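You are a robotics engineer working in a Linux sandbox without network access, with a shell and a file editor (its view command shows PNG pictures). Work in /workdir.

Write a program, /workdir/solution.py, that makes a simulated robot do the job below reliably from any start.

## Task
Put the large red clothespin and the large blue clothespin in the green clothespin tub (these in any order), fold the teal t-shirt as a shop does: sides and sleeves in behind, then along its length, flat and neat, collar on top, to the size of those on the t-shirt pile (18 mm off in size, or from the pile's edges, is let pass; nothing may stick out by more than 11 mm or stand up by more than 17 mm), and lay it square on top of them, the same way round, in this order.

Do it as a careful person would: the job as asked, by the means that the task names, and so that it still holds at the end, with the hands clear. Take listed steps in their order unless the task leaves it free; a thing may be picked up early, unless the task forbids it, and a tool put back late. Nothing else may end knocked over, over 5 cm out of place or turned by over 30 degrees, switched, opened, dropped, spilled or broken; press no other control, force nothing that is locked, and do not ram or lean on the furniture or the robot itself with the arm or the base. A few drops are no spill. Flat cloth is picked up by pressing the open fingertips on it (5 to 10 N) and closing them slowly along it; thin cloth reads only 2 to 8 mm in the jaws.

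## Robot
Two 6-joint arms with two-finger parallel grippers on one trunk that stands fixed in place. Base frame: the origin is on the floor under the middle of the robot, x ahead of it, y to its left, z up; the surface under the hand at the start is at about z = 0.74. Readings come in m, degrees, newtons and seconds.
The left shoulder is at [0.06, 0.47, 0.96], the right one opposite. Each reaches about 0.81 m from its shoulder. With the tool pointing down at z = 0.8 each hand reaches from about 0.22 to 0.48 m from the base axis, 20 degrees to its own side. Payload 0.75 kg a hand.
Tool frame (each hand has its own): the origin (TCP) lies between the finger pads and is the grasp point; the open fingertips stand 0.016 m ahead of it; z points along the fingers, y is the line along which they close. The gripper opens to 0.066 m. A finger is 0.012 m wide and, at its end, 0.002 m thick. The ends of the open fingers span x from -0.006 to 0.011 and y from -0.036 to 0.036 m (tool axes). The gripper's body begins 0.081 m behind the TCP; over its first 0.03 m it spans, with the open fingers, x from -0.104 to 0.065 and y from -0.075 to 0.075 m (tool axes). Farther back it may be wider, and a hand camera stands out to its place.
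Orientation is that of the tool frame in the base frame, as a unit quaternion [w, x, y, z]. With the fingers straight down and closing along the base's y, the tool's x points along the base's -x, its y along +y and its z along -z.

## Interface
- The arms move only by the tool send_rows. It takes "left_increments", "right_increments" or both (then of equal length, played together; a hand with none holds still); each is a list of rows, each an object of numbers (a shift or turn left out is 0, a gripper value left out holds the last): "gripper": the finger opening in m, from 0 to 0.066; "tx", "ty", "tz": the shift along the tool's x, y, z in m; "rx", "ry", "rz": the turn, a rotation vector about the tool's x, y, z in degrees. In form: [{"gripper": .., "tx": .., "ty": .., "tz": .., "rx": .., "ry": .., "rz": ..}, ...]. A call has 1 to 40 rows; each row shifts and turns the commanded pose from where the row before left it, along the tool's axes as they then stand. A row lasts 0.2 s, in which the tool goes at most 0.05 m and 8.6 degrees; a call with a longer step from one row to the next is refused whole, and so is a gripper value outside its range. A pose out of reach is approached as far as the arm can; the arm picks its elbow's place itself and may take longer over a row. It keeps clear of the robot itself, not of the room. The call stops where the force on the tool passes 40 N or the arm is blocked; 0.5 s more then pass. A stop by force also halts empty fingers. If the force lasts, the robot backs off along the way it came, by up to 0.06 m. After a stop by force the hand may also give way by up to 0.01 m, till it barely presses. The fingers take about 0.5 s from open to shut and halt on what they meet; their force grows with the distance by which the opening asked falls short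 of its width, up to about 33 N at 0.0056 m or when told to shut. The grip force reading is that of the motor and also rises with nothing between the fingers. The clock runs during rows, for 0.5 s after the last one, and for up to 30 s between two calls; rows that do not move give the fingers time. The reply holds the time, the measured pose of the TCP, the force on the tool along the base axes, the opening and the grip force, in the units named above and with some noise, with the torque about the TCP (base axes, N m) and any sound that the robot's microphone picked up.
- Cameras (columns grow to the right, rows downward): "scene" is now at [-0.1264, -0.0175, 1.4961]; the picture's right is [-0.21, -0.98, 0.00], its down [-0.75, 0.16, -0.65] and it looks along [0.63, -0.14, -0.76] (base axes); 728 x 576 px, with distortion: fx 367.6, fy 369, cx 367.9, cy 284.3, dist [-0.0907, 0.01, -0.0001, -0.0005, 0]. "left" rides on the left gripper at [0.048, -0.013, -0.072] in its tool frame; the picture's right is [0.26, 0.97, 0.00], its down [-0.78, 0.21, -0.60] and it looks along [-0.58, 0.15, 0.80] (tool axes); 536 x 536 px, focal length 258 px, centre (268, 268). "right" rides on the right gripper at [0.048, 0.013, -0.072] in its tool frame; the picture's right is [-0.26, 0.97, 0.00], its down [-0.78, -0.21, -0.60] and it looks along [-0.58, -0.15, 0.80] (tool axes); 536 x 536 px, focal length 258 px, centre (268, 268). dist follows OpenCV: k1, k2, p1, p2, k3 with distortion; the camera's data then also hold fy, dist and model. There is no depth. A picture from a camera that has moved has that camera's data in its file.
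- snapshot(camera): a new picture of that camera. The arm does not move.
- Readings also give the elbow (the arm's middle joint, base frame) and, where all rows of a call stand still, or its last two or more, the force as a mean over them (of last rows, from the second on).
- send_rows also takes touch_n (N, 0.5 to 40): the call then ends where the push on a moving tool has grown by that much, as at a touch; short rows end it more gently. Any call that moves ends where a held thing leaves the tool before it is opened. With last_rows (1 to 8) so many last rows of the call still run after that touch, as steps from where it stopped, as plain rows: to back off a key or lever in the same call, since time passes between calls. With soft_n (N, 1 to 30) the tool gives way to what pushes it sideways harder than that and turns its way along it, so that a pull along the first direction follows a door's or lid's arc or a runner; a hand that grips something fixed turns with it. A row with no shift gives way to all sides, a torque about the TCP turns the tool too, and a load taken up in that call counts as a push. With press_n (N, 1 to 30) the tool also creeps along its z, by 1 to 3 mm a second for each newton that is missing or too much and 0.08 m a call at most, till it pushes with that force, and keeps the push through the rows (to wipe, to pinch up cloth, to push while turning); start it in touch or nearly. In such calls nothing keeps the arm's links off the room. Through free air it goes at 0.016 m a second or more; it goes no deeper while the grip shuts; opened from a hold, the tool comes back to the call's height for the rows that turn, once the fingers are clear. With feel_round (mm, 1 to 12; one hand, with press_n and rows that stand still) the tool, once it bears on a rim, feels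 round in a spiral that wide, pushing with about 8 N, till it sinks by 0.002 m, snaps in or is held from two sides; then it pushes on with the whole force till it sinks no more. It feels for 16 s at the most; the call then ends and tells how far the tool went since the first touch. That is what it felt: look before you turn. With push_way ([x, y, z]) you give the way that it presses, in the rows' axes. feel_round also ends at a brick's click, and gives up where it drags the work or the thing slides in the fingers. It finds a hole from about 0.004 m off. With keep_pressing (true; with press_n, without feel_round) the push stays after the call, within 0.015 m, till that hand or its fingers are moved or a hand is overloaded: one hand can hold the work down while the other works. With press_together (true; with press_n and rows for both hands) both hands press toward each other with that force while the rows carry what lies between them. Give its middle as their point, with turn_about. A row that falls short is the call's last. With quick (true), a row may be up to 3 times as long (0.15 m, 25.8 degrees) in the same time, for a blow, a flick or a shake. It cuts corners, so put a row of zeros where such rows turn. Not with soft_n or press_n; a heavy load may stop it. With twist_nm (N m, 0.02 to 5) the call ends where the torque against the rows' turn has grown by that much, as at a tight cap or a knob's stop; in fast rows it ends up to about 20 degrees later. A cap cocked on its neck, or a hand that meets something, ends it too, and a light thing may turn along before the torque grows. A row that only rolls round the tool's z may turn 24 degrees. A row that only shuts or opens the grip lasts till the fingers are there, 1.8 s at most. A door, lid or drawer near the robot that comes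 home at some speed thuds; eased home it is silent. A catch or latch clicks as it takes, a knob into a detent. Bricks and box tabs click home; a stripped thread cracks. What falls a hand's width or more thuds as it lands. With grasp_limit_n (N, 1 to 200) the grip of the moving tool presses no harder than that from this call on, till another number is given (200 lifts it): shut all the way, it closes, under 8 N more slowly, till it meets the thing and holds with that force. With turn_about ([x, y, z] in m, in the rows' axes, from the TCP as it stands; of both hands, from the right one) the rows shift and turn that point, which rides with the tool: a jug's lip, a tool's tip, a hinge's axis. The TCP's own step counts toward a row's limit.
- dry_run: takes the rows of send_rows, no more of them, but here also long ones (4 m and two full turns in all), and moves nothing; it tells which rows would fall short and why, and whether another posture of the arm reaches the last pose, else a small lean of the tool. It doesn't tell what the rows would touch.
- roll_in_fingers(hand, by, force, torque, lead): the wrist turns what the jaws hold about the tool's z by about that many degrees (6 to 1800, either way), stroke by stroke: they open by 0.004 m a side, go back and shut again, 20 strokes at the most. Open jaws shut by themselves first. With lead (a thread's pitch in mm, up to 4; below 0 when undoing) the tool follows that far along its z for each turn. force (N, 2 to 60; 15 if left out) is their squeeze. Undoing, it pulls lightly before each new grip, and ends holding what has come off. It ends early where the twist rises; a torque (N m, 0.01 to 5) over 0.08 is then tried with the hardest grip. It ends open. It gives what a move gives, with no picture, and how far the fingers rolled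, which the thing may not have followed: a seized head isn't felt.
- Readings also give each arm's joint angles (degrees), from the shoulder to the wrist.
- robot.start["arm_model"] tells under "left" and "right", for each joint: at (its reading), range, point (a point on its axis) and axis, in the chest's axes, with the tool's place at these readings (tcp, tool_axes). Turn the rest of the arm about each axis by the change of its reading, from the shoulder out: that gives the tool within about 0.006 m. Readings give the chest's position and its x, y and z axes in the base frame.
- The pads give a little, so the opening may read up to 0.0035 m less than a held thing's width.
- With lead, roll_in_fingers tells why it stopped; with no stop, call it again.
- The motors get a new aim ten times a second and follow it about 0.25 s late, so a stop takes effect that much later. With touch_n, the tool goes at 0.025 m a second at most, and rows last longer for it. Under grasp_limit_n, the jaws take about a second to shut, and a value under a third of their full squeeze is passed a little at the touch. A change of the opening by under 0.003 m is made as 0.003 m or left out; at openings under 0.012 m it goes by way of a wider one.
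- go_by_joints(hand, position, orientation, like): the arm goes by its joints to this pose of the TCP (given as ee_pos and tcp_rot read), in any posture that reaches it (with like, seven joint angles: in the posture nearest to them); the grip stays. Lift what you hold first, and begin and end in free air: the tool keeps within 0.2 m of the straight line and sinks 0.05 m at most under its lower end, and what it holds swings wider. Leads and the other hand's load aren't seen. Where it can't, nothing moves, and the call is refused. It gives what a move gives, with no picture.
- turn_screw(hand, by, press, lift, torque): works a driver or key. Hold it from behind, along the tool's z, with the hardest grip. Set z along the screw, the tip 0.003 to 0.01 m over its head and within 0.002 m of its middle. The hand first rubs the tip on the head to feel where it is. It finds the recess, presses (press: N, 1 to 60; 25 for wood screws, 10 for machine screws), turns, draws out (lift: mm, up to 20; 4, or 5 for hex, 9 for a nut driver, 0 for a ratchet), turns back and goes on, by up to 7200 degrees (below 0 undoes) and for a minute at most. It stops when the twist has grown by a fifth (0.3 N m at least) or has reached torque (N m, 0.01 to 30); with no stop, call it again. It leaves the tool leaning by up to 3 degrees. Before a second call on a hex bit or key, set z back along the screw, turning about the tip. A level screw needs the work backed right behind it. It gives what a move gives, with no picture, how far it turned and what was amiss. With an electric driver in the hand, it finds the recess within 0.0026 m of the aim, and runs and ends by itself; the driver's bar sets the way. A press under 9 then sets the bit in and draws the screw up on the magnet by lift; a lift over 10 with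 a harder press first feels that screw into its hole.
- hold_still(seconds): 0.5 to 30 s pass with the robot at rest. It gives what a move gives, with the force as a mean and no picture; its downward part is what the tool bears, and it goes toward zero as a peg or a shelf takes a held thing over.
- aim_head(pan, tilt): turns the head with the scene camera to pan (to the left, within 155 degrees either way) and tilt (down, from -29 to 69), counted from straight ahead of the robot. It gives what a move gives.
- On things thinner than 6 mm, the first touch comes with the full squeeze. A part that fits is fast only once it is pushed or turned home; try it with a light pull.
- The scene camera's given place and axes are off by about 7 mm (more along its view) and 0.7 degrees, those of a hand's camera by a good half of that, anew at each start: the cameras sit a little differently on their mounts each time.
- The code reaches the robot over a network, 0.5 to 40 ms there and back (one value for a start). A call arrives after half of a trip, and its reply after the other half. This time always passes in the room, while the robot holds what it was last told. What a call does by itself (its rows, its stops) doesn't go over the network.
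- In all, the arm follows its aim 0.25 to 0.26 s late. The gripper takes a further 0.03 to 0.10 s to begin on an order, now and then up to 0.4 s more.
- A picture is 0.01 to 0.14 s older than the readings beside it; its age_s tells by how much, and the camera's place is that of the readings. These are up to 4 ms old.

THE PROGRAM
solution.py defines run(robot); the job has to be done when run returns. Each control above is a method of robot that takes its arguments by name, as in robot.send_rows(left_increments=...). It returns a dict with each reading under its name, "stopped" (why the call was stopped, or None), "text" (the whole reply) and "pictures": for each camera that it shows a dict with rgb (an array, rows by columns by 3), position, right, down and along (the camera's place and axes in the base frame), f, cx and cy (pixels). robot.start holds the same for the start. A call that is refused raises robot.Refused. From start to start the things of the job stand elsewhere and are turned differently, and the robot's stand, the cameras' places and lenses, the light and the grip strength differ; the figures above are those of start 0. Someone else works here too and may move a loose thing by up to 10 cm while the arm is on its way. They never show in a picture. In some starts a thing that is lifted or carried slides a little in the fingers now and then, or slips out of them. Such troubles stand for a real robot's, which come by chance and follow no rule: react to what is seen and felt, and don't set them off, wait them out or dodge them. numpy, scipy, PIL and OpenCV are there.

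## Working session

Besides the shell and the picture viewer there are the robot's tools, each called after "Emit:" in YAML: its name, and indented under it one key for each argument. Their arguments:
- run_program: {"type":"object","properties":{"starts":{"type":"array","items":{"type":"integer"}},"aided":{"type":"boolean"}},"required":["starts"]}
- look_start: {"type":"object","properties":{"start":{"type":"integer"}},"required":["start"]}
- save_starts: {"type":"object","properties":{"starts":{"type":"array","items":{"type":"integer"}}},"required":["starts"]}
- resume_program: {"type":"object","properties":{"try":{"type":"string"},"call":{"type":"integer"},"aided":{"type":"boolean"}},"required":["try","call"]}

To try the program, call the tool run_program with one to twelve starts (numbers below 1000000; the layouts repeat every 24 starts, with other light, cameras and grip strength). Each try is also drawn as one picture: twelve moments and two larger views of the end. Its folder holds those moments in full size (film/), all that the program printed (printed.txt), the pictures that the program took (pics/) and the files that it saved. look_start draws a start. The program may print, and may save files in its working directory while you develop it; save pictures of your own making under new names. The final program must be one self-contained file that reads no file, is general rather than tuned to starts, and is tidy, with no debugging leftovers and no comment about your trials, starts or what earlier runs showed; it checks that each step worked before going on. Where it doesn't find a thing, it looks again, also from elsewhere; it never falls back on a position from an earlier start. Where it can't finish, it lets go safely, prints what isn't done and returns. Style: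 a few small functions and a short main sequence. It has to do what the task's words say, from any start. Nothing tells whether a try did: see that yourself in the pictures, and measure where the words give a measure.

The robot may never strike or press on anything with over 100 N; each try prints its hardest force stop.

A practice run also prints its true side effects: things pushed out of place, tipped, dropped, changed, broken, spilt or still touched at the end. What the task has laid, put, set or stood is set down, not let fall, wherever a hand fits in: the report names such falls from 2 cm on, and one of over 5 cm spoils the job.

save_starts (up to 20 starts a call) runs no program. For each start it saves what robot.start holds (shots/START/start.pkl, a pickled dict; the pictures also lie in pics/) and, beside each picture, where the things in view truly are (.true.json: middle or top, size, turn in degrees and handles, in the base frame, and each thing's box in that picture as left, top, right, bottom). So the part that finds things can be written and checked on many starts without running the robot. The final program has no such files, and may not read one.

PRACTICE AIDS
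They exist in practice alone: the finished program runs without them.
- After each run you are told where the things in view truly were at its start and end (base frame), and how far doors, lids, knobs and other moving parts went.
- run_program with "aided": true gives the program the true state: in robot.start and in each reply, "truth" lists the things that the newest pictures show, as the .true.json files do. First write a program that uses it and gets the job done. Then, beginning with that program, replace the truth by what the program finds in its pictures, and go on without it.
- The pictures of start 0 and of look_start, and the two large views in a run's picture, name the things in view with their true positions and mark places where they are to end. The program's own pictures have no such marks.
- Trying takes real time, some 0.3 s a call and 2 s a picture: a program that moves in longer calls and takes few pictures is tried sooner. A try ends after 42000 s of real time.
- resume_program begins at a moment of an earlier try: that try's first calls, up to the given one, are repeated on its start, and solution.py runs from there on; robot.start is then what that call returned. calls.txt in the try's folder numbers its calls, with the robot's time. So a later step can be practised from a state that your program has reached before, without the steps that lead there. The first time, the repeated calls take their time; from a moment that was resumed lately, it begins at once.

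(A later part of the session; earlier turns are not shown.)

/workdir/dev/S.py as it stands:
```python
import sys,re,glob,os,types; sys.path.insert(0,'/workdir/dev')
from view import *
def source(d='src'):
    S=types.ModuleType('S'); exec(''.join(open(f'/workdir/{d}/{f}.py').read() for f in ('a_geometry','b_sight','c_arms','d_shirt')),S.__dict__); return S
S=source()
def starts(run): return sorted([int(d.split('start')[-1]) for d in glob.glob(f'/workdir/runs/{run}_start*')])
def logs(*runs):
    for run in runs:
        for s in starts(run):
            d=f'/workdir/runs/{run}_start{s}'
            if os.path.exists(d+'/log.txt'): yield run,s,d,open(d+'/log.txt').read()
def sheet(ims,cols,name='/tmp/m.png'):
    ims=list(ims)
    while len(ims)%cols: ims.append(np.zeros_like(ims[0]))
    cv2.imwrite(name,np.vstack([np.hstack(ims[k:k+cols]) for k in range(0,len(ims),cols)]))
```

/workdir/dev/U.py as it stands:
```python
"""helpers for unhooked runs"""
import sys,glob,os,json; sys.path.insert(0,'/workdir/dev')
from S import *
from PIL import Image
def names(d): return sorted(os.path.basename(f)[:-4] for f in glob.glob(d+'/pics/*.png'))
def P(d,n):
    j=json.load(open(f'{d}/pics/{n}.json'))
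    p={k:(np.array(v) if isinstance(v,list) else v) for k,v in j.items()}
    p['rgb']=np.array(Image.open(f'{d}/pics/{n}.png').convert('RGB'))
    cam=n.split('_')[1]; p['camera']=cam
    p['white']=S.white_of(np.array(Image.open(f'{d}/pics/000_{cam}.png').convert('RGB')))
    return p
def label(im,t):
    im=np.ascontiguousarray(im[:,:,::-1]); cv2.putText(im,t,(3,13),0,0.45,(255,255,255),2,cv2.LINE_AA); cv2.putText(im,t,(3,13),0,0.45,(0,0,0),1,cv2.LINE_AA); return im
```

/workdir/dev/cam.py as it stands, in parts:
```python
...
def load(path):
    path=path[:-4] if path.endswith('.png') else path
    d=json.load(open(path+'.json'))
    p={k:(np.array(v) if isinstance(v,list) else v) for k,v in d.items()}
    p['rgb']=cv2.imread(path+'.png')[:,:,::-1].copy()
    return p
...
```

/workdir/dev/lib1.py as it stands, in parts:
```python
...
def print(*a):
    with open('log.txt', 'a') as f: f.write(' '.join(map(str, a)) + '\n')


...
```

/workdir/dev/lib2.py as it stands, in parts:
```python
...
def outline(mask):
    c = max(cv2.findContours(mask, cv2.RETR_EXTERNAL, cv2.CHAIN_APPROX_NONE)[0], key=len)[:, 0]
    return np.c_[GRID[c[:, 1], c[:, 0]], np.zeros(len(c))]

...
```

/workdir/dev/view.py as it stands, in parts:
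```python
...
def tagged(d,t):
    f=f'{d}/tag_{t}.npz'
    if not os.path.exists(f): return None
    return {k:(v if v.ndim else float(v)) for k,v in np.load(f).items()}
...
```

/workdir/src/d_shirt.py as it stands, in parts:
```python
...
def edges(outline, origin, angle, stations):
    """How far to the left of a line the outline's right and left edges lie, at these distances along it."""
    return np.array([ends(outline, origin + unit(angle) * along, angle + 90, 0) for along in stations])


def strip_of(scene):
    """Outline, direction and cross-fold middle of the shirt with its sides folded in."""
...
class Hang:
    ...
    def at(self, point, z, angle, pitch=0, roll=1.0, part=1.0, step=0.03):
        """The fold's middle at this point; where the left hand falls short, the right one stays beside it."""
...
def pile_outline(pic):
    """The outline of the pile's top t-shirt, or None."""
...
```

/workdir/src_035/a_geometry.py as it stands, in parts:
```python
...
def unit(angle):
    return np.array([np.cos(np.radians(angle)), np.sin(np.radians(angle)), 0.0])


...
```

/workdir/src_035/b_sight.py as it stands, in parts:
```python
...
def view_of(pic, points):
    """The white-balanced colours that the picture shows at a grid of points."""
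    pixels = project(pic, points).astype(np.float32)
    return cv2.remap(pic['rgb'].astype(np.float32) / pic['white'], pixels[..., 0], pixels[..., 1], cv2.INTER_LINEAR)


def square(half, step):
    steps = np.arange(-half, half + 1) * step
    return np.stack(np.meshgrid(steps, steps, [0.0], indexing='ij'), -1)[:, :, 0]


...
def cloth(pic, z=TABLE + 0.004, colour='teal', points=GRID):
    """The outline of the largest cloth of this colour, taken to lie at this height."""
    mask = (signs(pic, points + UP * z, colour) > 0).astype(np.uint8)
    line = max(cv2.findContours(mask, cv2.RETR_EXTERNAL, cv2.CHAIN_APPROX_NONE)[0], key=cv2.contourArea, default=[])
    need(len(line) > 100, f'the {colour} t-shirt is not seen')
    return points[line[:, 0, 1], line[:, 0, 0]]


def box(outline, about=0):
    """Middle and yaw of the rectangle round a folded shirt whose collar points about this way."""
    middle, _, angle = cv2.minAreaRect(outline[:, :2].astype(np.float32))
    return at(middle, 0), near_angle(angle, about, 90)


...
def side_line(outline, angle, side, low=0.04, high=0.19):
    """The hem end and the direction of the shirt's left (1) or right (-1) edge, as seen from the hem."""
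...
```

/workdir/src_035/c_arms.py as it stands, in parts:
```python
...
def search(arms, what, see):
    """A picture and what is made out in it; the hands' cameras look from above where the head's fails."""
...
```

```bash
cd /workdir/dev; cat > pks.py <<'E'
"""collects packets: (name, scene pic, pile middle, yaw, side pic, true top, pile pic)"""
from U import *
def hooked(*runs):
    for run,s,d,L in logs(*runs):
        for m in re.finditer(r'snap scene (end\d)(.*)',L):
            b=re.findall(r'<< box (.*)',L[:m.start()])
            if not b: continue
            c,yaw=eval(b[-1]); top=re.search(r'top=(\S+)',m[2])
            sp=re.findall(r'snap scene (seepile\d+)',L[:m.start()])
            yield dict(name=f'{run}/{s}({s%24}){m[1][-1]}',pic=tagged(d,m[1]),m=np.array(c),yaw=yaw,top=top and float(top[1]),pile=tagged(d,sp[-1]) if sp else None,truth=m[2],layout=s%24)
def clean(*runs):
    for run in runs:
        for s in starts(run):
            d=f'/workdir/runs/{run}_start{s}'; ns=names(d); k=0
            for i,n in enumerate(ns):
                if not n.endswith('right') or n.startswith('000'): continue
                j=json.load(open(f'{d}/pics/{n}.json'))
                if not(ns[i-1].endswith('right') and j['position'][2]<0.93): continue
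                # the pile picture precedes the first left+right pair before the drapes
                a=i-5
                while ns[a].endswith('scene'): a-=1
                pp=P(d,ns[a-2]); m,yaw=S.box(S.pile_outline(pp),17); k+=1
                yield dict(name=f'{run}/{s}({s%24}){k}',pic=P(d,ns[i+1]),m=m,yaw=yaw,top=None,pile=pp,side=P(d,n),layout=s%24)
def profiles(outline,yaw):
    """the four edge profiles (far, near, left, right) in the frame"""
    res=[]
    for t in (0,180,90,-90):
        a,b=outline@S.unit(yaw+t),outline@S.unit(yaw+t+90)
        mid,half=(b.max()+b.min())/2,np.ptp(b)/2
        res.append(np.array([a[abs(b-x)<0.003].max() for x in mid+np.linspace(-0.9,0.9,41)*half]))
    return np.array(res)
def topview(k,size=250,pic='pic',z=0.795):
    g=S.square(160,0.001); pts=S.at(k['m'],z)-g[...,:1]*S.unit(k['yaw'])-g[...,1:2]*S.unit(k['yaw']+90)
    im=np.clip(S.view_of(k[pic],pts)*250,0,255).astype(np.uint8)
    cv2.rectangle(im,(160-107,160-122),(160+107,160+122),(255,0,255),1)
    return cv2.resize(im,(size,size),interpolation=cv2.INTER_AREA)
E
cat > /tmp/a.py <<'E'
from pks import *
import pickle
K=list(hooked('032','033','034'))+list(clean('035'))
pickle.dump(K,open('/tmp/K.pkl','wb'))
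R=[]
for k in K:
    try: o=S.cloth(k['pic'],0.795)-k['m']
    except Exception as e: print(k['name'],e); continue
    own=S.box(o,k['yaw'])[1]
    pr=profiles(o,own)*1000; pp=profiles(o,k['yaw'])*1000-np.repeat([122,107.5],2)[:,None]
    ref=S.pile_outline(k['pile']); rp=profiles(ref-k['m'],k['yaw'])*1000; R.append(np.r_[rp.max(1)-np.median(rp,1),rp.max(1)-np.percentile(rp,75,axis=1),rp.max(1)[::2]+rp.max(1)[1::2]])
    print(f"{k['name']:14s} dyaw {own-k['yaw']:3.0f} max-med",np.round(pr.max(1)-np.median(pr,1)).astype(int),'max-75',np.round(pr.max(1)-np.percentile(pr,75,axis=1)).astype(int),'ext',np.round(pp.max(1)).astype(int),'size',np.round(pr.max(1)[::2]+pr.max(1)[1::2]).astype(int),'med',np.round(np.median(pr,1)[::2]+np.median(pr,1)[1::2]).astype(int),k['top'])
print(np.round(np.mean(R,0),1),np.round(np.std(R,0),1))
E
PYTHONPATH=.:$PYTHONPATH python3 /tmp/a.py
```

```text
032/73(1)0     dyaw   2 max-med [11  5 10  9] max-75 [3 2 2 3] ext [ 8 -3  6  7] size [247 229] med [230 211] 0.816
032/73(1)1     dyaw  -1 max-med [14  3 13  8] max-75 [4 1 4 4] ext [5 2 6 9] size [250 230] med [233 209] 0.81
032/73(1)2     dyaw  -3 max-med [12  3 15  5] max-75 [7 1 4 3] ext [5 2 7 9] size [249 230] med [235 210] 0.81
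032/73(1)3     dyaw  -4 max-med [ 6  4  5 14] max-75 [3 1 3 1] ext [  4  -1 -10  20] size [239 221] med [229 201] 0.827
032/76(4)0     dyaw  -4 max-med [ 6  3 17  5] max-75 [3 1 9 3] ext [ 1 -1 10  8] size [238 234] med [228 211] 0.82
032/76(4)1     dyaw  -6 max-med [ 6  1 16  4] max-75 [2 1 9 2] ext [ 1  7 11  8] size [243 237] med [236 216] 0.815
032/76(4)2     dyaw  -5 max-med [ 4  1 15  4] max-75 [2 1 9 3] ext [ 1  7 12  7] size [244 235] med [238 216] 0.823
032/76(4)3     dyaw  -2 max-med [10  5 12  7] max-75 [7 3 9 5] ext [ 3  3 11 15] size [244 243] med [229 224] 0.828
032/82(10)0    dyaw   2 max-med [11  3  6  4] max-75 [7 2 3 2] ext [19 -2  4  4] size [259 224] med [244 214] 0.818
032/82(10)1    dyaw   1 max-med [14  2  4  2] max-75 [8 1 3 1] ext [15  1  3  4] size [260 221] med [243 215] 0.818
032/82(10)2    dyaw   0 max-med [12  2  8  1] max-75 [6 1 4 1] ext [14  1  7  4] size [258 225] med [245 216] 0.815
032/82(10)3    dyaw  -6 max-med [10  4 13  4] max-75 [5 2 3 2] ext [13  0  1 20] size [250 237] med [235 220] 0.831
032/83(11)0    dyaw   8 max-med [ 7  3 16 10] max-75 [2 2 8 4] ext [ 8 -1 16 12] size [246 238] med [236 213] 0.816
032/83(11)1    dyaw   6 max-med [ 8  2 20  8] max-75 [6 1 5 2] ext [ 6  9 19 12] size [252 240] med [242 212] 0.814
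032/83(11)2    dyaw   6 max-med [ 9  2 20  8] max-75 [6 1 5 2] ext [ 7  9 19 12] size [253 240] med [242 212] 0.814
032/83(11)3    dyaw  12 max-med [24 21  2  5] max-75 [4 7 1 1] ext [-5  0  5 19] size [262 214] med [218 207] 0.826
032/87(15)0    dyaw   5 max-med [14  2  3  5] max-75 [6 0 3 1] ext [ 4 -6  5  2] size [244 214] med [228 206] 0.823
032/87(15)1    dyaw   2 max-med [7 3 6 4] max-75 [3 1 4 2] ext [3 0 4 1] size [244 217] med [234 206] 0.817
032/87(15)2    dyaw   2 max-med [7 3 6 3] max-75 [2 1 4 2] ext [3 0 4 0] size [244 214] med [233 205] 0.818
032/87(15)3    dyaw   7 max-med [ 6 25 11 12] max-75 [ 2 12  5  2] ext [  2 -13   5  28] size [236 241] med [204 218] 0.842
032/91(19)0    dyaw  -1 max-med [9 4 5 8] max-75 [2 1 2 5] ext [ 5 -6 -1 -3] size [243 212] med [229 198] 0.817
032/91(19)1    dyaw  -2 max-med [ 9  4  9 11] max-75 [4 2 4 6] ext [6 4 3 1] size [253 220] med [240 200] 0.812
032/91(19)2    dyaw  -3 max-med [11  4 12  9] max-75 [4 2 4 7] ext [7 4 4 1] size [253 221] med [238 200] 0.813
032/91(19)3    dyaw  -9 max-med [17  7 20  2] max-75 [15  3 18  1] ext [ 4 -1  1 11] size [249 225] med [225 203] 0.829
032/92(20)0    dyaw   9 max-med [14  3  3 17] max-75 [7 1 2 7] ext [ 19 -10   3  21] size [245 236] med [227 216] 0.82
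032/92(20)1    dyaw  11 max-med [15  4  3 20] max-75 [6 1 1 8] ext [18 -2  2 21] size [250 238] med [230 216] 0.818
032/92(20)2    dyaw  10 max-med [12  4  3 20] max-75 [5 1 1 7] ext [17 -3  5 21] size [247 238] med [230 215] 0.818
032/92(20)3    dyaw  -5 max-med [28 10  1 13] max-75 [22  4  1 10] ext [ 18 -13 -26  37] size [254 219] med [216 205] 0.833
032/93(21)0    dyaw  -6 max-med [ 5  4 10  1] max-75 [2 2 3 1] ext [-16  15  -1   2] size [235 219] med [226 207] 0.825
032/93(21)1    dyaw  -6 max-med [ 6  4 10  1] max-75 [5 2 3 1] ext [-15  24   0   0] size [244 218] med [234 207] 0.819
032/93(21)2    dyaw  -6 max-med [ 5  4 11  2] max-75 [3 2 2 1] ext [-15  24   0  -1] size [243 220] med [234 207] 0.818
032/93(21)3    dyaw   0 max-med [12 45  9 30] max-75 [ 4 25  3  8] ext [-17  32 -16  34] size [259 233] med [202 194] 0.833
032/94(22)0    dyaw   6 max-med [12  4 21  3] max-75 [10  2  5  0] ext [ 3 -3 19  4] size [248 232] med [233 208] 0.82
032/94(22)1    dyaw   2 max-med [ 9  6 25  1] max-75 [5 1 7 1] ext [ 2 10 24  4] size [256 240] med [241 214] 0.812
032/94(22)2    dyaw   4 max-med [ 8  6 17  6] max-75 [6 3 4 2] ext [ 3  8 31  5] size [253 244] med [238 221] 0.823
032/94(22)3    dyaw   3 max-med [ 8  5 16  3] max-75 [4 1 5 1] ext [ 3  8 29  4] size [252 244] med [239 225] 0.813
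032/107(11)0   dyaw  -2 max-med [13  5 19  5] max-75 [ 8  2 10  1] ext [ 8 11  5 11] size [261 232] med [243 208] 0.823
032/107(11)1   dyaw  -2 max-med [13  4 20  5] max-75 [ 5  2 10  3] ext [ 6 15  5 15] size [262 237] med [245 212] 0.812
032/107(11)2   dyaw  -2 max-med [13  4 21  5] max-75 [ 5  2 11  3] ext [ 6 15  6 15] size [262 238] med [245 212] 0.812
032/107(11)3   dyaw  -2 max-med [13  4 21  5] max-75 [ 5  2 11  2] ext [ 6 15  6 15] size [262 237] med [245 212] 0.811
032/117(21)0   dyaw   4 max-med [9 4 8 7] max-75 [5 1 5 5] ext [12 -7 13  8] size [247 235] med [234 220] 0.834
032/117(21)1   dyaw   2 max-med [10  2  8  5] max-75 [7 1 4 2] ext [ 8  2 14  8] size [253 236] med [241 223] 0.843
032/117(21)2   dyaw   2 max-med [11  3  8  5] max-75 [8 2 3 3] ext [ 9  2 16  8] size [254 237] med [240 224] 0.835
032/117(21)3   dyaw  -1 max-med [6 8 8 8] max-75 [4 4 3 4] ext [-2  1 18 19] size [242 252] med [227 236] 0.833
033/124(4)1    dyaw  -9 max-med [10  8 26  4] max-75 [ 1  2 10  1] ext [ 4 13  9 13] size [249 241] med [231 212] 0.813
033/124(4)2    dyaw  -7 max-med [ 6  3 15  3] max-75 [2 1 8 1] ext [ 4  8 11  2] size [246 227] med [237 210] 0.811
033/125(5)1    dyaw  -2 max-med [9 1 6 1] max-75 [6 1 4 1] ext [ 5 -4  7 -2] size [243 220] med [233 212] 0.811
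033/126(6)1    dyaw   2 max-med [10  7  7  3] max-75 [6 1 3 1] ext [-2 13 -6 -2] size [258 204] med [241 194] 0.811
033/128(8)1    dyaw   2 max-med [11  4 10 10] max-75 [3 2 2 8] ext [ 2  3  7 -1] size [247 221] med [232 201] 0.813
033/131(11)1   dyaw  -2 max-med [ 4  3 18  3] max-75 [3 1 5 1] ext [7 8 1 2] size [258 217] med [251 196] 0.811
033/134(14)1   dyaw   1 max-med [4 2 4 5] max-75 [4 1 2 3] ext [ 8 -3 -3  0] size [248 211] med [242 202] 0.812
033/136(16)1   dyaw  -2 max-med [ 8  3 11  3] max-75 [2 1 5 1] ext [11 -2 -2  0] size [250 215] med [239 202] 0.812
033/138(18)1   dyaw   4 max-med [10  2  3 14] max-75 [7 1 2 8] ext [ 0  4  5 -1] size [243 219] med [230 202] 0.812
033/140(20)1   dyaw  -2 max-med [ 4  4 18  4] max-75 [2 1 6 2] ext [3 0 6 8] size [242 229] med [234 207] 0.812
033/141(21)1   dyaw   2 max-med [ 8  4 20 16] max-75 [6 1 2 9] ext [-2  6 22  5] size [246 243] med [234 207] 0.819
033/141(21)2   dyaw   1 max-med [ 8  4 12  6] max-75 [4 2 4 2] ext [0 7 7 8] size [251 229] med [239 210] 0.825
033/142(22)1   dyaw   2 max-med [14  4  4 15] max-75 [6 1 2 5] ext [ 9  0  6 -1] size [252 219] med [234 199] 0.812
034/144(0)1    dyaw  -2 max-med [15  4  4  2] max-75 [14  2  1  1] ext [ 12   5 -10  -1] size [258 203] med [239 197] 0.81
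034/144(0)2    dyaw   2 max-med [ 6  3  5 13] max-75 [1 1 4 8] ext [0 1 0 9] size [243 225] med [234 207] 0.812
034/145(1)1    dyaw   4 max-med [6 2 8 9] max-75 [1 1 1 4] ext [ 6 -4 10  1] size [242 228] med [233 211] 0.809
034/147(3)1    dyaw  -4 max-med [11  2 21  5] max-75 [ 2  1 13  3] ext [12 -3 12  4] size [247 235] med [233 209] 0.812
034/151(7)1    dyaw  -1 max-med [ 6  4 16  7] max-75 [3 2 5 2] ext [ 4 -1 15  5] size [245 234] med [235 211] 0.811
034/153(9)1    dyaw  -3 max-med [ 7  4 16  4] max-75 [5 1 8 3] ext [ 2 -7  5  0] size [236 220] med [225 201] 0.812
034/154(10)1   dyaw  -3 max-med [14  4 18  1] max-75 [9 2 8 1] ext [ 9 10  3 -3] size [258 216] med [241 196] 0.817
034/157(13)1   dyaw   3 max-med [9 4 3 4] max-75 [1 2 1 3] ext [ 3  6 -6  7] size [254 209] med [242 202] 0.813
034/159(15)1   dyaw  -4 max-med [12  5 12  3] max-75 [ 4  2 10  2] ext [-1  9  7  1] size [248 224] med [231 209] 0.814
034/161(17)1   dyaw   1 max-med [ 7  3  2 13] max-75 [5 1 1 5] ext [ 7  4 -3  2] size [255 213] med [245 199] 0.81
034/163(19)1   dyaw   1 max-med [13  4  8  8] max-75 [9 1 4 3] ext [10 -7 10 -1] size [247 225] med [230 209] 0.808
034/167(23)1   dyaw  -5 max-med [ 5  4 17  1] max-75 [2 1 4 1] ext [ 8 -3 15  4] size [245 237] med [235 219] 0.818
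035/200(8)1    dyaw  -3 max-med [ 5  4 11  2] max-75 [2 2 1 1] ext [ 6  1 -1  1] size [249 216] med [240 203] None
035/201(9)1    dyaw   0 max-med [ 5  3 14  1] max-75 [1 1 7 1] ext [ 1  3  3 -1] size [248 217] med [240 202] None
035/202(10)1   dyaw   2 max-med [9 4 9 4] max-75 [5 1 1 1] ext [ 9  0  1 -2] size [252 213] med [238 200] None
035/203(11)1   dyaw   5 max-med [ 5  4  3 11] max-75 [3 1 1 3] ext [ 3 12  6  0] size [251 220] med [242 206] None
035/204(12)1   dyaw   2 max-med [ 3  5  6 18] max-75 [1 2 4 7] ext [-3  1 12  6] size [240 233] med [232 210] None
035/205(13)1   dyaw  -3 max-med [14  4 12  4] max-75 [10  1  4  2] ext [ 8 -1  7  3] size [248 224] med [230 208] None
035/206(14)1   dyaw   0 max-med [ 7  3 19  2] max-75 [ 3  0 10  0] ext [-1  2 18  1] size [245 234] med [235 213] None
035/206(14)2   dyaw   4 max-med [11  5  5 19] max-75 [ 5  2  2 10] ext [13  6 11  4] size [260 228] med [243 204] None
035/206(14)3   dyaw   1 max-med [ 5  4 18 20] max-75 [2 1 4 9] ext [ 3  1 20 13] size [248 248] med [239 210] None
035/206(14)4   dyaw   2 max-med [ 9  5  4 13] max-75 [6 3 2 4] ext [13  2 -2  3] size [259 215] med [245 198] None
035/207(15)1   dyaw  -1 max-med [ 7  4 12  1] max-75 [4 1 7 1] ext [  0   9  -6 -11] size [254 196] med [243 183] None
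035/208(16)1   dyaw  -2 max-med [ 3  1 18  7] max-75 [2 0 6 4] ext [-1 -4 12 11] size [234 240] med [230 215] None
035/209(17)1   dyaw  -1 max-med [15  2 10  7] max-75 [9 1 3 2] ext [12 -3  5  0] size [250 223] med [233 206] None
035/210(18)1   dyaw   2 max-med [11  2 12  7] max-75 [3 1 9 2] ext [2 3 6 5] size [248 224] med [235 205] None
035/211(19)1   dyaw   1 max-med [ 9  4  1 10] max-75 [6 2 0 5] ext [ 5  0  1 -4] size [247 212] med [234 201] None
[  4.7   4.6  10.3   1.6   1.3   1.8   6.3   0.6 231.8 210.5] [0.3 0.4 1.  0.5 0.4 0.4 0.8 0.2 2.4 2.3]
```

```bash
cd /workdir/dev; cat > /tmp/a.py <<'E'
from pks import *
import pickle
K=[k for k in pickle.load(open('/tmp/K.pkl','rb')) if k['name'][:3] in ('034','035')]
ims=[]; A=[]
for k in K:
    o,angle,mid=S.strip_of(k['pile']) if 0 else (None,None,None)
    o=S.cloth(k['pile'],S.TABLE+0.008)
    c,an=zip(*(S.side_line(o,S.STRIP_ANGLE,side,0.08,0.36) for side in (1,-1))); org,angle=np.mean(c,0),np.mean(an)
    e=S.edges(o,org,angle,(0.015,0.06,0.12,0.18,0.24,0.3,0.36,0.42))*1000; A.append(e)
    print(f"{k['name']:14s}",'far',np.round(e[:,1]).astype(int),'near',np.round(-e[:,0]).astype(int),'w',np.round(e[:,1]-e[:,0]).astype(int))
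    if k['name'].startswith('035') and len(ims)<10:
        g=S.square(270,0.001)[:,120:421]; pts=S.at(org,0.748)+S.unit(angle)*0.245-g[...,:1]*S.unit(angle)-g[...,1:2]*S.unit(angle+90)
        im=np.clip(S.view_of(k['pile'],pts)*300,0,255).astype(np.uint8); im[::4,50]=im[::4,250]=(255,0,255)
        ims.append(label(np.vstack([im,topview(k,321)[20:-20,10:311]]),k['name']))
print(np.round(np.mean(A,0).T),np.round(np.std(A,0).T))
sheet(ims,5)
E
PYTHONPATH=.:$PYTHONPATH python3 /tmp/a.py
```

```text
034/144(0)1    far [100  97  94  96  96  96  97  98] near [88 90 93 97 98 95 95 93] w [189 187 187 193 194 192 192 191]
034/144(0)2    far [98 94 97 96 97 96 95 95] near [91 93 96 97 97 95 94 93] w [188 187 193 193 194 191 189 188]
034/145(1)1    far [ 98  95  95  96  98  97 100 101] near [87 90 94 98 98 97 96 95] w [185 185 188 194 195 194 196 196]
034/147(3)1    far [97 96 92 93 94 94 96 97] near [87 89 92 94 96 94 89 82] w [184 185 184 188 191 189 184 179]
034/151(7)1    far [102 100  99  98  98  96  96  97] near [100  99  99  98  97  97  97  95] w [202 199 198 196 195 193 194 192]
034/153(9)1    far [ 99  97  96  96  96  96  96 100] near [96 96 96 96 97 95 94 90] w [195 194 192 193 193 192 190 190]
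034/154(10)1   far [101  98  96  95  93  94  98  99] near [87 91 94 97 95 95 94 94] w [187 188 190 192 188 189 192 194]
034/157(13)1   far [101  99  98  97  98  97  98  98] near [94 98 98 98 98 97 98 97] w [196 198 196 196 196 194 196 195]
034/159(15)1   far [102  97  95  96  94  94  93  95] near [90 92 95 95 95 94 91 84] w [193 189 189 191 189 188 184 179]
034/161(17)1   far [95 95 94 95 95 94 95 96] near [100  98  94  94  95  96  94  94] w [196 193 189 190 191 190 190 190]
034/163(19)1   far [ 97 100  97  95  94  95  96  98] near [92 94 95 96 97 94 92 91] w [190 194 192 190 191 190 189 189]
034/167(23)1   far [ 99  99  98  97  97  99  99 101] near [ 92  92  95  99 100  98  96  93] w [191 192 193 195 198 196 195 194]
035/200(8)1    far [100  97  95  95  96  95  93  93] near [94 95 95 95 95 95 94 91] w [194 192 191 191 191 190 188 183]
035/201(9)1    far [101 100  95  95  97  98 100  97] near [92 93 94 97 99 98 96 95] w [193 193 189 192 196 196 195 192]
035/202(10)1   far [106 102  98  96  93  95 104 107] near [89 93 95 97 97 96 94 93] w [195 195 194 193 190 191 198 200]
035/203(11)1   far [104 102 100  98  98  98  97  98] near [ 91  94  98 100 100  97  94  93] w [195 196 198 199 198 195 192 191]
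035/204(12)1   far [101  98  96  95  94  94  93  94] near [94 95 95 95 97 94 91 89] w [196 193 190 191 191 188 184 184]
035/205(13)1   far [95 93 93 93 93 94 95 96] near [90 91 92 94 94 94 92 91] w [185 183 185 188 187 188 188 187]
035/206(14)1   far [100  97  97  99  98  98  99  98] near [101  98  97  98  98  98  97  93] w [201 195 195 196 196 196 196 192]
035/206(14)2   far [106 101  99  98  97  96  96  97] near [90 94 98 99 98 96 92 86] w [196 196 197 197 195 192 188 183]
035/206(14)3   far [104 100  98  98  99  97  97  97] near [88 94 98 99 99 97 95 90] w [192 194 196 198 198 194 192 187]
035/206(14)4   far [101  97  96  96  97  95  95  98] near [90 92 95 97 97 95 93 86] w [190 189 191 194 193 190 187 184]
035/207(15)1   far [108 106 100  98  95  97 100 104] near [ 94  97 100  98  96  96  97  98] w [202 203 199 196 192 193 197 202]
035/208(16)1   far [101  99  97  96  95  94  95  97] near [97 96 96 97 98 94 92 86] w [198 194 193 193 193 188 187 183]
035/209(17)1   far [103 100  97  96  97  97  99 100] near [90 92 95 98 98 95 94 93] w [193 192 191 194 194 192 193 193]
035/210(18)1   far [98 95 94 95 96 96 96 97] near [92 93 94 95 96 96 95 91] w [190 187 188 190 193 192 191 189]
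035/211(19)1   far [99 99 98 98 97 96 94 96] near [93 95 98 97 99 96 92 87] w [193 194 195 195 195 192 186 183]
[[-92. -94. -96. -97. -97. -96. -94. -91.]
 [101.  98.  96.  96.  96.  96.  97.  98.]] [[4. 3. 2. 2. 2. 1. 2. 4.]
 [3. 3. 2. 1. 2. 1. 2. 3.]]
```

View /tmp/m.png

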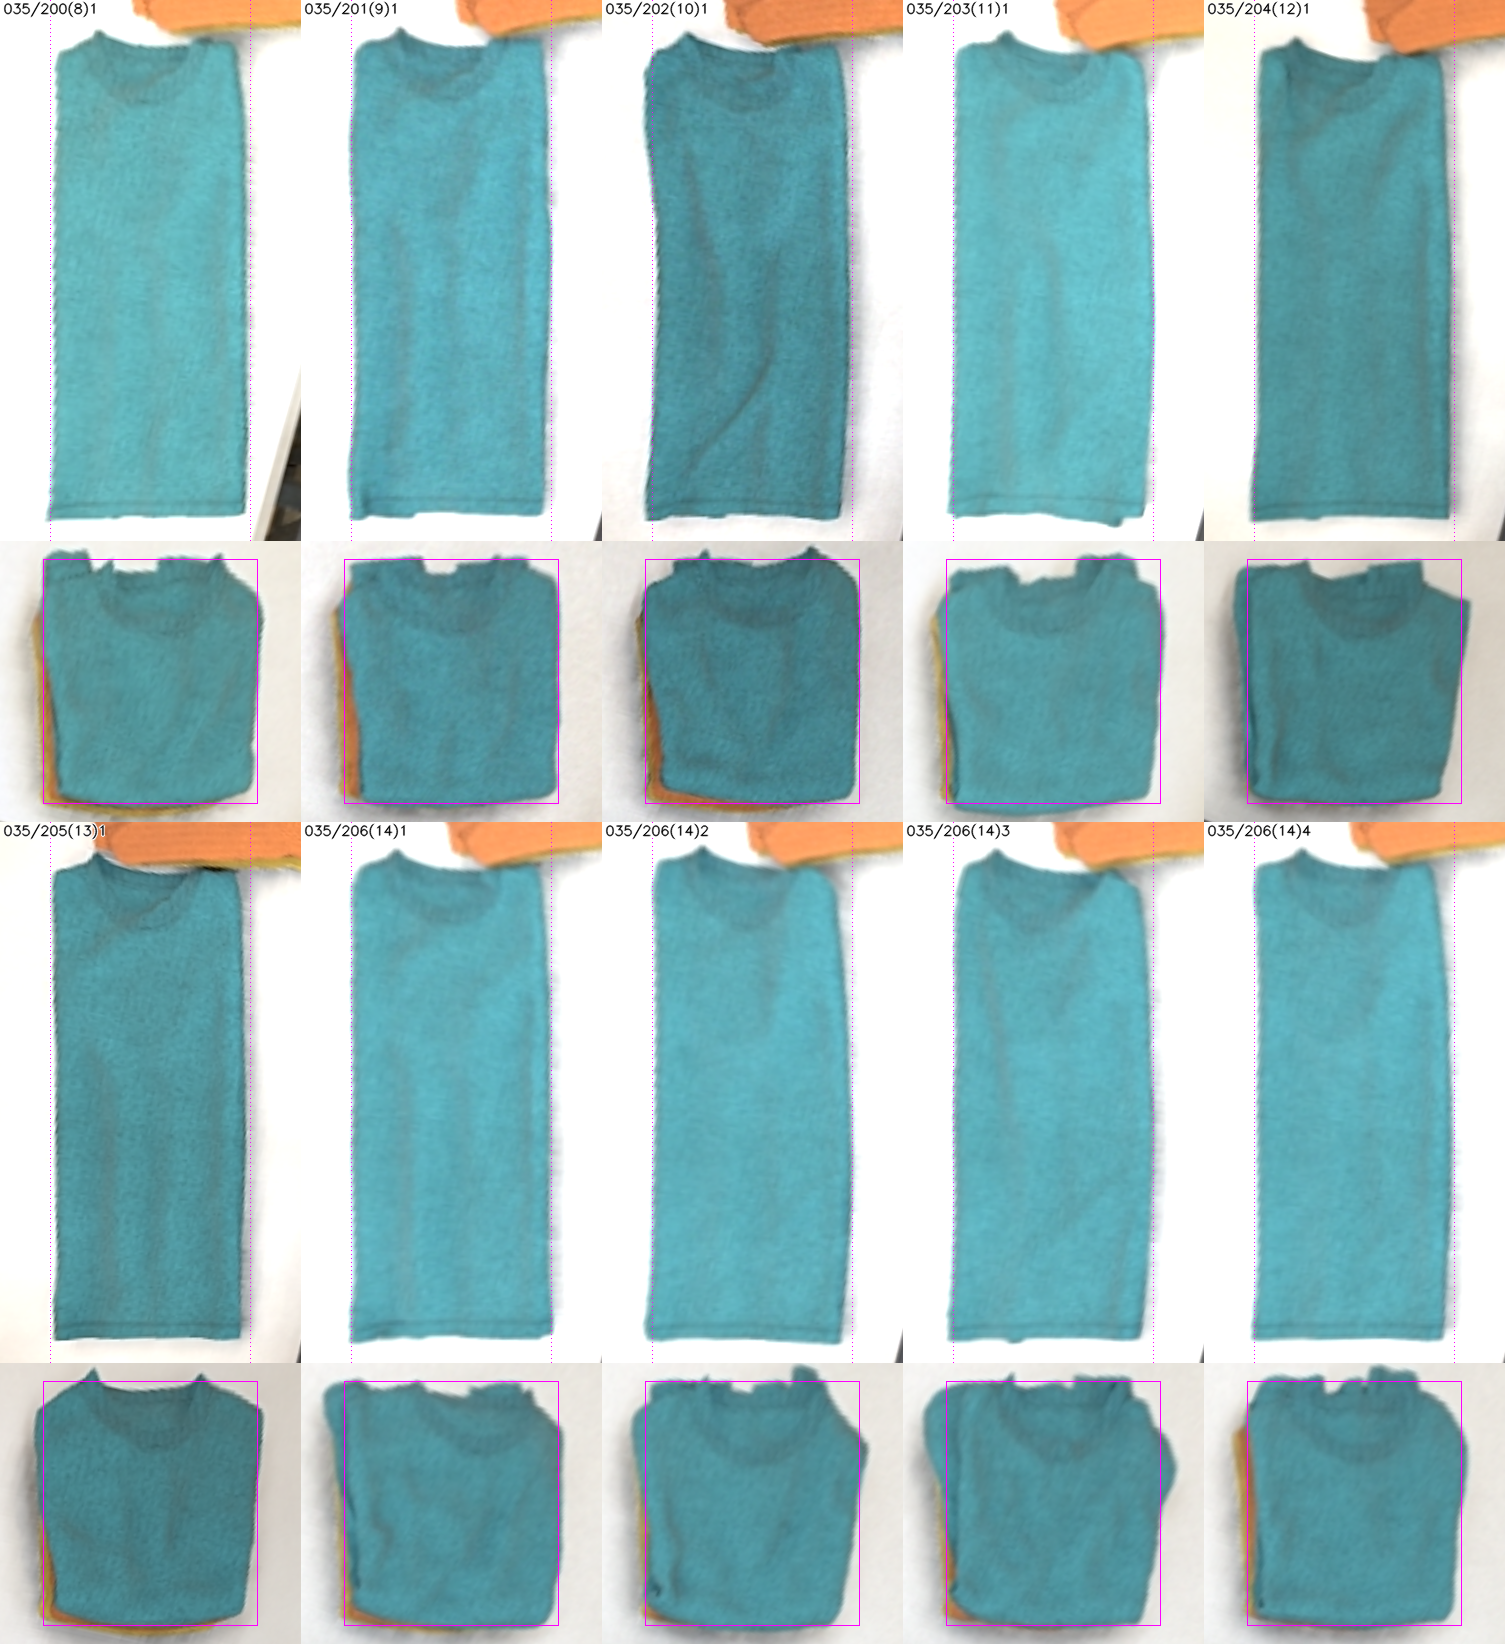

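```bash
cd /workdir/dev; grep -h "^STRIP_WIDTH\|^FAR_FOLD" ../src_0*/a_geometry.py | paste - - | cut -c1-170; cat > /tmp/a.py <<'E'
from pks import *
import pickle
K=list(hooked('024','025','026','027','028','029','030','031','032','033','034'))+list(clean('035'))
K=[k for k in K if k['name'][:3]>'032' or k['name'].endswith('1')]
rows=[]
for k in K:
  try:
    o=S.cloth(k['pile'],S.TABLE+0.008)
    c,an=zip(*(S.side_line(o,S.STRIP_ANGLE,side,0.08,0.36) for side in (1,-1))); org,angle=np.mean(c,0),np.mean(an)
    e=np.diff(S.edges(o,org,angle,(0.02,0.24,0.42)))[:,0]*1000
    p=S.cloth(k['pic'],0.795); m,y=S.box(p,k['yaw'])
    w=np.diff(S.edges(p,m,y,(-0.09,-0.04,0.02,0.07)))[:,0]*1000
    rows.append((e[1],k['name'],np.round(e).astype(int),np.round(w).astype(int),k['top']))
  except Exception as x: print(k['name'],repr(x)[:50])
for r in sorted(rows,key=lambda r:r[0]):
    if r[0]>197: print(*r[1:])
A=np.array([np.r_[r[2],r[3]] for r in rows])
for lo,hi in ((180,192),(192,196),(196,200),(200,205),(205,230)):
    b=(A[:,1]>=lo)&(A[:,1]<hi); print(lo,b.sum(),np.round(np.median(A[b],0)))
E
PYTHONPATH=.:$PYTHONPATH python3 /tmp/a.py
```

```text
STRIP_WIDTH, STRIP_ANGLE, INSET, BITE = 0.206, -80, 0.036, 0.056	FAR_FOLD = {'left': 0.084, 'right': 0.091}
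STRIP_WIDTH, STRIP_ANGLE, GRIP_SPAN, BITE = 0.19, -80, 0.086, 0.06	FAR_FOLD = {'left': 0.087, 'right': 0.094}
STRIP_WIDTH, STRIP_ANGLE, GRIP_SPAN, BITE = 0.197, -80, 0.1, 0.06	FAR_FOLD = {'left': 0.0905, 'right': 0.0975}
STRIP_WIDTH, STRIP_ANGLE, GRIP_SPAN, BITE = 0.197, -80, 0.1, 0.06	FAR_FOLD = {'left': 0.0905, 'right': 0.0975}
STRIP_WIDTH, STRIP_ANGLE, GRIP_SPAN, BITE = 0.197, -80, 0.1, 0.06	FAR_FOLD = 0.091
STRIP_WIDTH, STRIP_ANGLE, GRIP_SPAN, BITE = 0.197, -80, 0.1, 0.06	FAR_FOLD = 0.091
STRIP_WIDTH, STRIP_ANGLE, GRIP_SPAN, BITE = 0.197, -80, 0.1, 0.06	FAR_FOLD = 0.091
STRIP_WIDTH, STRIP_ANGLE, GRIP_SPAN, BITE = 0.197, -76, 0.1, 0.06	FAR_FOLD, SHOULDER_BACK = 0.091, 0.018
STRIP_WIDTH, STRIP_ANGLE, GRIP_SPAN, BITE = 0.197, -76, 0.1, 0.06	FAR_FOLD, SHOULDER_BACK = 0.091, 0.009
STRIP_WIDTH, STRIP_ANGLE, GRIP_SPAN, BITE = 0.194, -76, 0.1, 0.06	FAR_FOLD, SHOULDER_BACK = 0.091, 0.009
STRIP_WIDTH, STRIP_ANGLE, GRIP_SPAN, BITE = 0.194, -76, 0.1, 0.06	FAR_FOLD, SHOULDER_BACK = 0.091, 0.009
STRIP_WIDTH, STRIP_ANGLE, GRIP_SPAN, BITE = 0.194, -76, 0.1, 0.06	FAR_FOLD, SHOULDER_BACK = 0.091, 0.009
028/10(10)1 [201 197 195] [210 215 215 216] 0.815
026/16(16)1 [194 197 184] [206 227 242 244] 0.815
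032/94(22)1 [194 198 188] [199 212 234 237] 0.812
035/206(14)3 [193 198 187] [195 206 233 233] None
030/4(4)1 [204 198 192] [182 197 214 218] 0.816
034/167(23)1 [191 198 194] [194 211 231 234] 0.818
028/23(23)1 [197 198 194] [197 205 231 242] 0.812
033/125(5)1 [197 198 193] [202 208 216 216] 0.811
030/17(17)1 [199 198 199] [194 200 222 225] 0.815
035/203(11)1 [194 198 191] [199 204 215 218] None
029/41(17)1 [207 198 197] [202 213 216 216] 0.813
029/26(2)1 [202 198 187] [195 204 216 228] 0.812
028/10(10)1 [196 199 193] [210 215 215 216] 0.817
033/138(18)1 [219 199 191] [202 200 206 214] 0.812
028/1(1)1 [201 199 196] [202 212 234 242] 0.814
029/33(9)1 [200 199 204] [207 205 218 222] 0.812
032/76(4)1 [200 199 193] [193 206 219 236] 0.815
025/23(23)1 [206 200 190] [189 206 211 213] 0.812
031/68(20)1 [202 200 185] [202 207 215 225] 0.812
030/7(7)1 [195 200 200] [198 209 215 214] 0.812
026/15(15)1 [214 201 180] [198 191 197 190] 0.825
032/83(11)1 [192 202 193] [206 208 232 235] 0.814
027/19(19)1 [200 202 197] [200 205 214 213] 0.811
029/42(18)1 [198 202 186] [195 199 204 208] 0.816
029/44(20)1 [208 202 191] [200 194 204 215] 0.828
028/5(5)1 [201 203 185] [207 222 216 210] 0.817
027/11(11)1 [197 204 193] [204 204 219 222] 0.815
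027/20(20)1 [216 204 193] [222 222 232 211] 0.824
180 24 [192. 191. 188. 193. 202. 214. 220.]
192 57 [197. 194. 190. 196. 203. 216. 220.]
196 38 [198. 197. 192. 198. 205. 216. 222.]
200 11 [201. 202. 191. 200. 206. 215. 213.]
205 0 [nan nan nan nan nan nan nan]
numpy/_core/fromnumeric.py:3860: RuntimeWarning: Mean of empty slice.
  return _methods._mean(a, axis=axis, dtype=dtype,
numpy/_core/_methods.py:136: RuntimeWarning: invalid value encountered in divide
  ret = um.true_divide(
```

```bash
cd /workdir/runs; for r in 012 013 014 015 016 017 018 019 020 021 022 023 024 025; do d=$(ls -d ${r}_start* | head -1); echo "$r n=$(ls -d ${r}_start* | wc -l) $(grep -h -m2 '^STRIP_WIDTH\|^FAR_FOLD' $d/solution.py | tr '\n' ' ' | cut -c1-140)"; ls $d | grep tag_ | sed 's/tag_//;s/.npz//;s/[0-9]*$//' | sort -u | tr '\n' ' '; echo; done
```

```text
012 n=12 
carry end endr flat grabr hang hangb heap hemhang laid lay leftfold lefthalf lenfold lenhold over pile rightfold righthalf start stretch 
013 n=12 
flat hang hangb heap hemhang heml hemprel hemprer hemr lay mhang ml mprel mprer mr neck p pack s s1hang s1l s1prel s1prer s1r s2hang s2l s2prel s2prer s2r start stretch 
014 n=12 
A Ahold Al Aprel Aprer Ar B Bhang Bl Bprel Bprer Br H Hapex Hl Hprel Hprer Hr R Thang Tl Tlaid Tlaidl Tlaidr Tprel Tprer Tr end endr flat hang hangb heap lay p pack start stretch 
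015 n=12 
Mhang Mhangr Ml Mprel Mprer Mr Mup R Thang Thangr Tl Tprel Tprer Tr Tup Z Z00l Z00prel Z00prer Z00r Z0hang Z0mid Z10l Z10prel Z10prer Z10r Z1hang Z1mid end endr flat hang hangb heap lay p pack start stretch 
016 n=12 
Mhang Mhangr Ml Mlaid Mprel Mprer Mr Mup R Thang Tl Tlaid Tprel Tprer Tr Tup Z Z00l Z00prel Z00prer Z00r Z0hang Z0mid end endr flat hang hangb heap lay p pack start stretch 
017 n=12 
Mhang Mhangr Ml Mlaid Mprel Mprer Mr Mup R Z Z00l Z00prel Z00prer Z00r Z0hang Z0mid end endr flat hang hangb heap lay p start stretch 
018 n=12 
R Sl Sprel Sprer Sr Z Z0l Z0prel Z0prer Z0r back end endr flat hang hangb heap laid lay mid p start stretch strip up 
019 n=12 
M Ml Mprel Mprer Mr R Sl Sprel Sprer Sr Z0l Z0prel Z0prer Z0r end endr flat hang hangb hangr heap laid lay p pack start stretch strip up 
020 n=12 
Mhang Ml Mprel Mprer Mr Mup R Z0l Z0prel Z0prer Z0r end endr flat hang hangb heap laid lay over p start stretch strip 
021 n=12 
closeinL find init seepile stowpinL 
022 n=8 
find init overtubL seepile stowpinL takepinL 
023 n=12 
end find foldontopile foldsidesL foldsidesR init laybyhemL laybyhemR laybysideL laybysideR layout overtub seepile side spread spreadL spreadR stowpinL takemiddleL takemiddleR takepinL 
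024 n=12 STRIP_WIDTH, STRIP_ANGLE, INSET, BITE = 0.206, -80, 0.036, 0.056 FAR_FOLD = {'left': 0.084, 'right': 0.091} 
end find foldontopile init laybyhemL laybyhemR laybysideL laybysideR layout m22_ m22_13b m38_ m8_ overtub seepile side spreadL stowpinL takefarfoldL takefarfoldR takepinL taketrailing taketrailingR zarc zbest zfree znear zold zpull 
025 n=12 STRIP_WIDTH, STRIP_ANGLE, GRIP_SPAN, BITE = 0.19, -80, 0.086, 0.06 FAR_FOLD = {'left': 0.087, 'right': 0.094} 
end find foldontopile foldsides init laybyhemL laybyhemR laybysideL laybysideR layonpile layout overtub pat pulled seepile sideL sideR spreadL stowpinL takefarfoldL takefarfoldR takepinL taketrailing taketrailingR 
```

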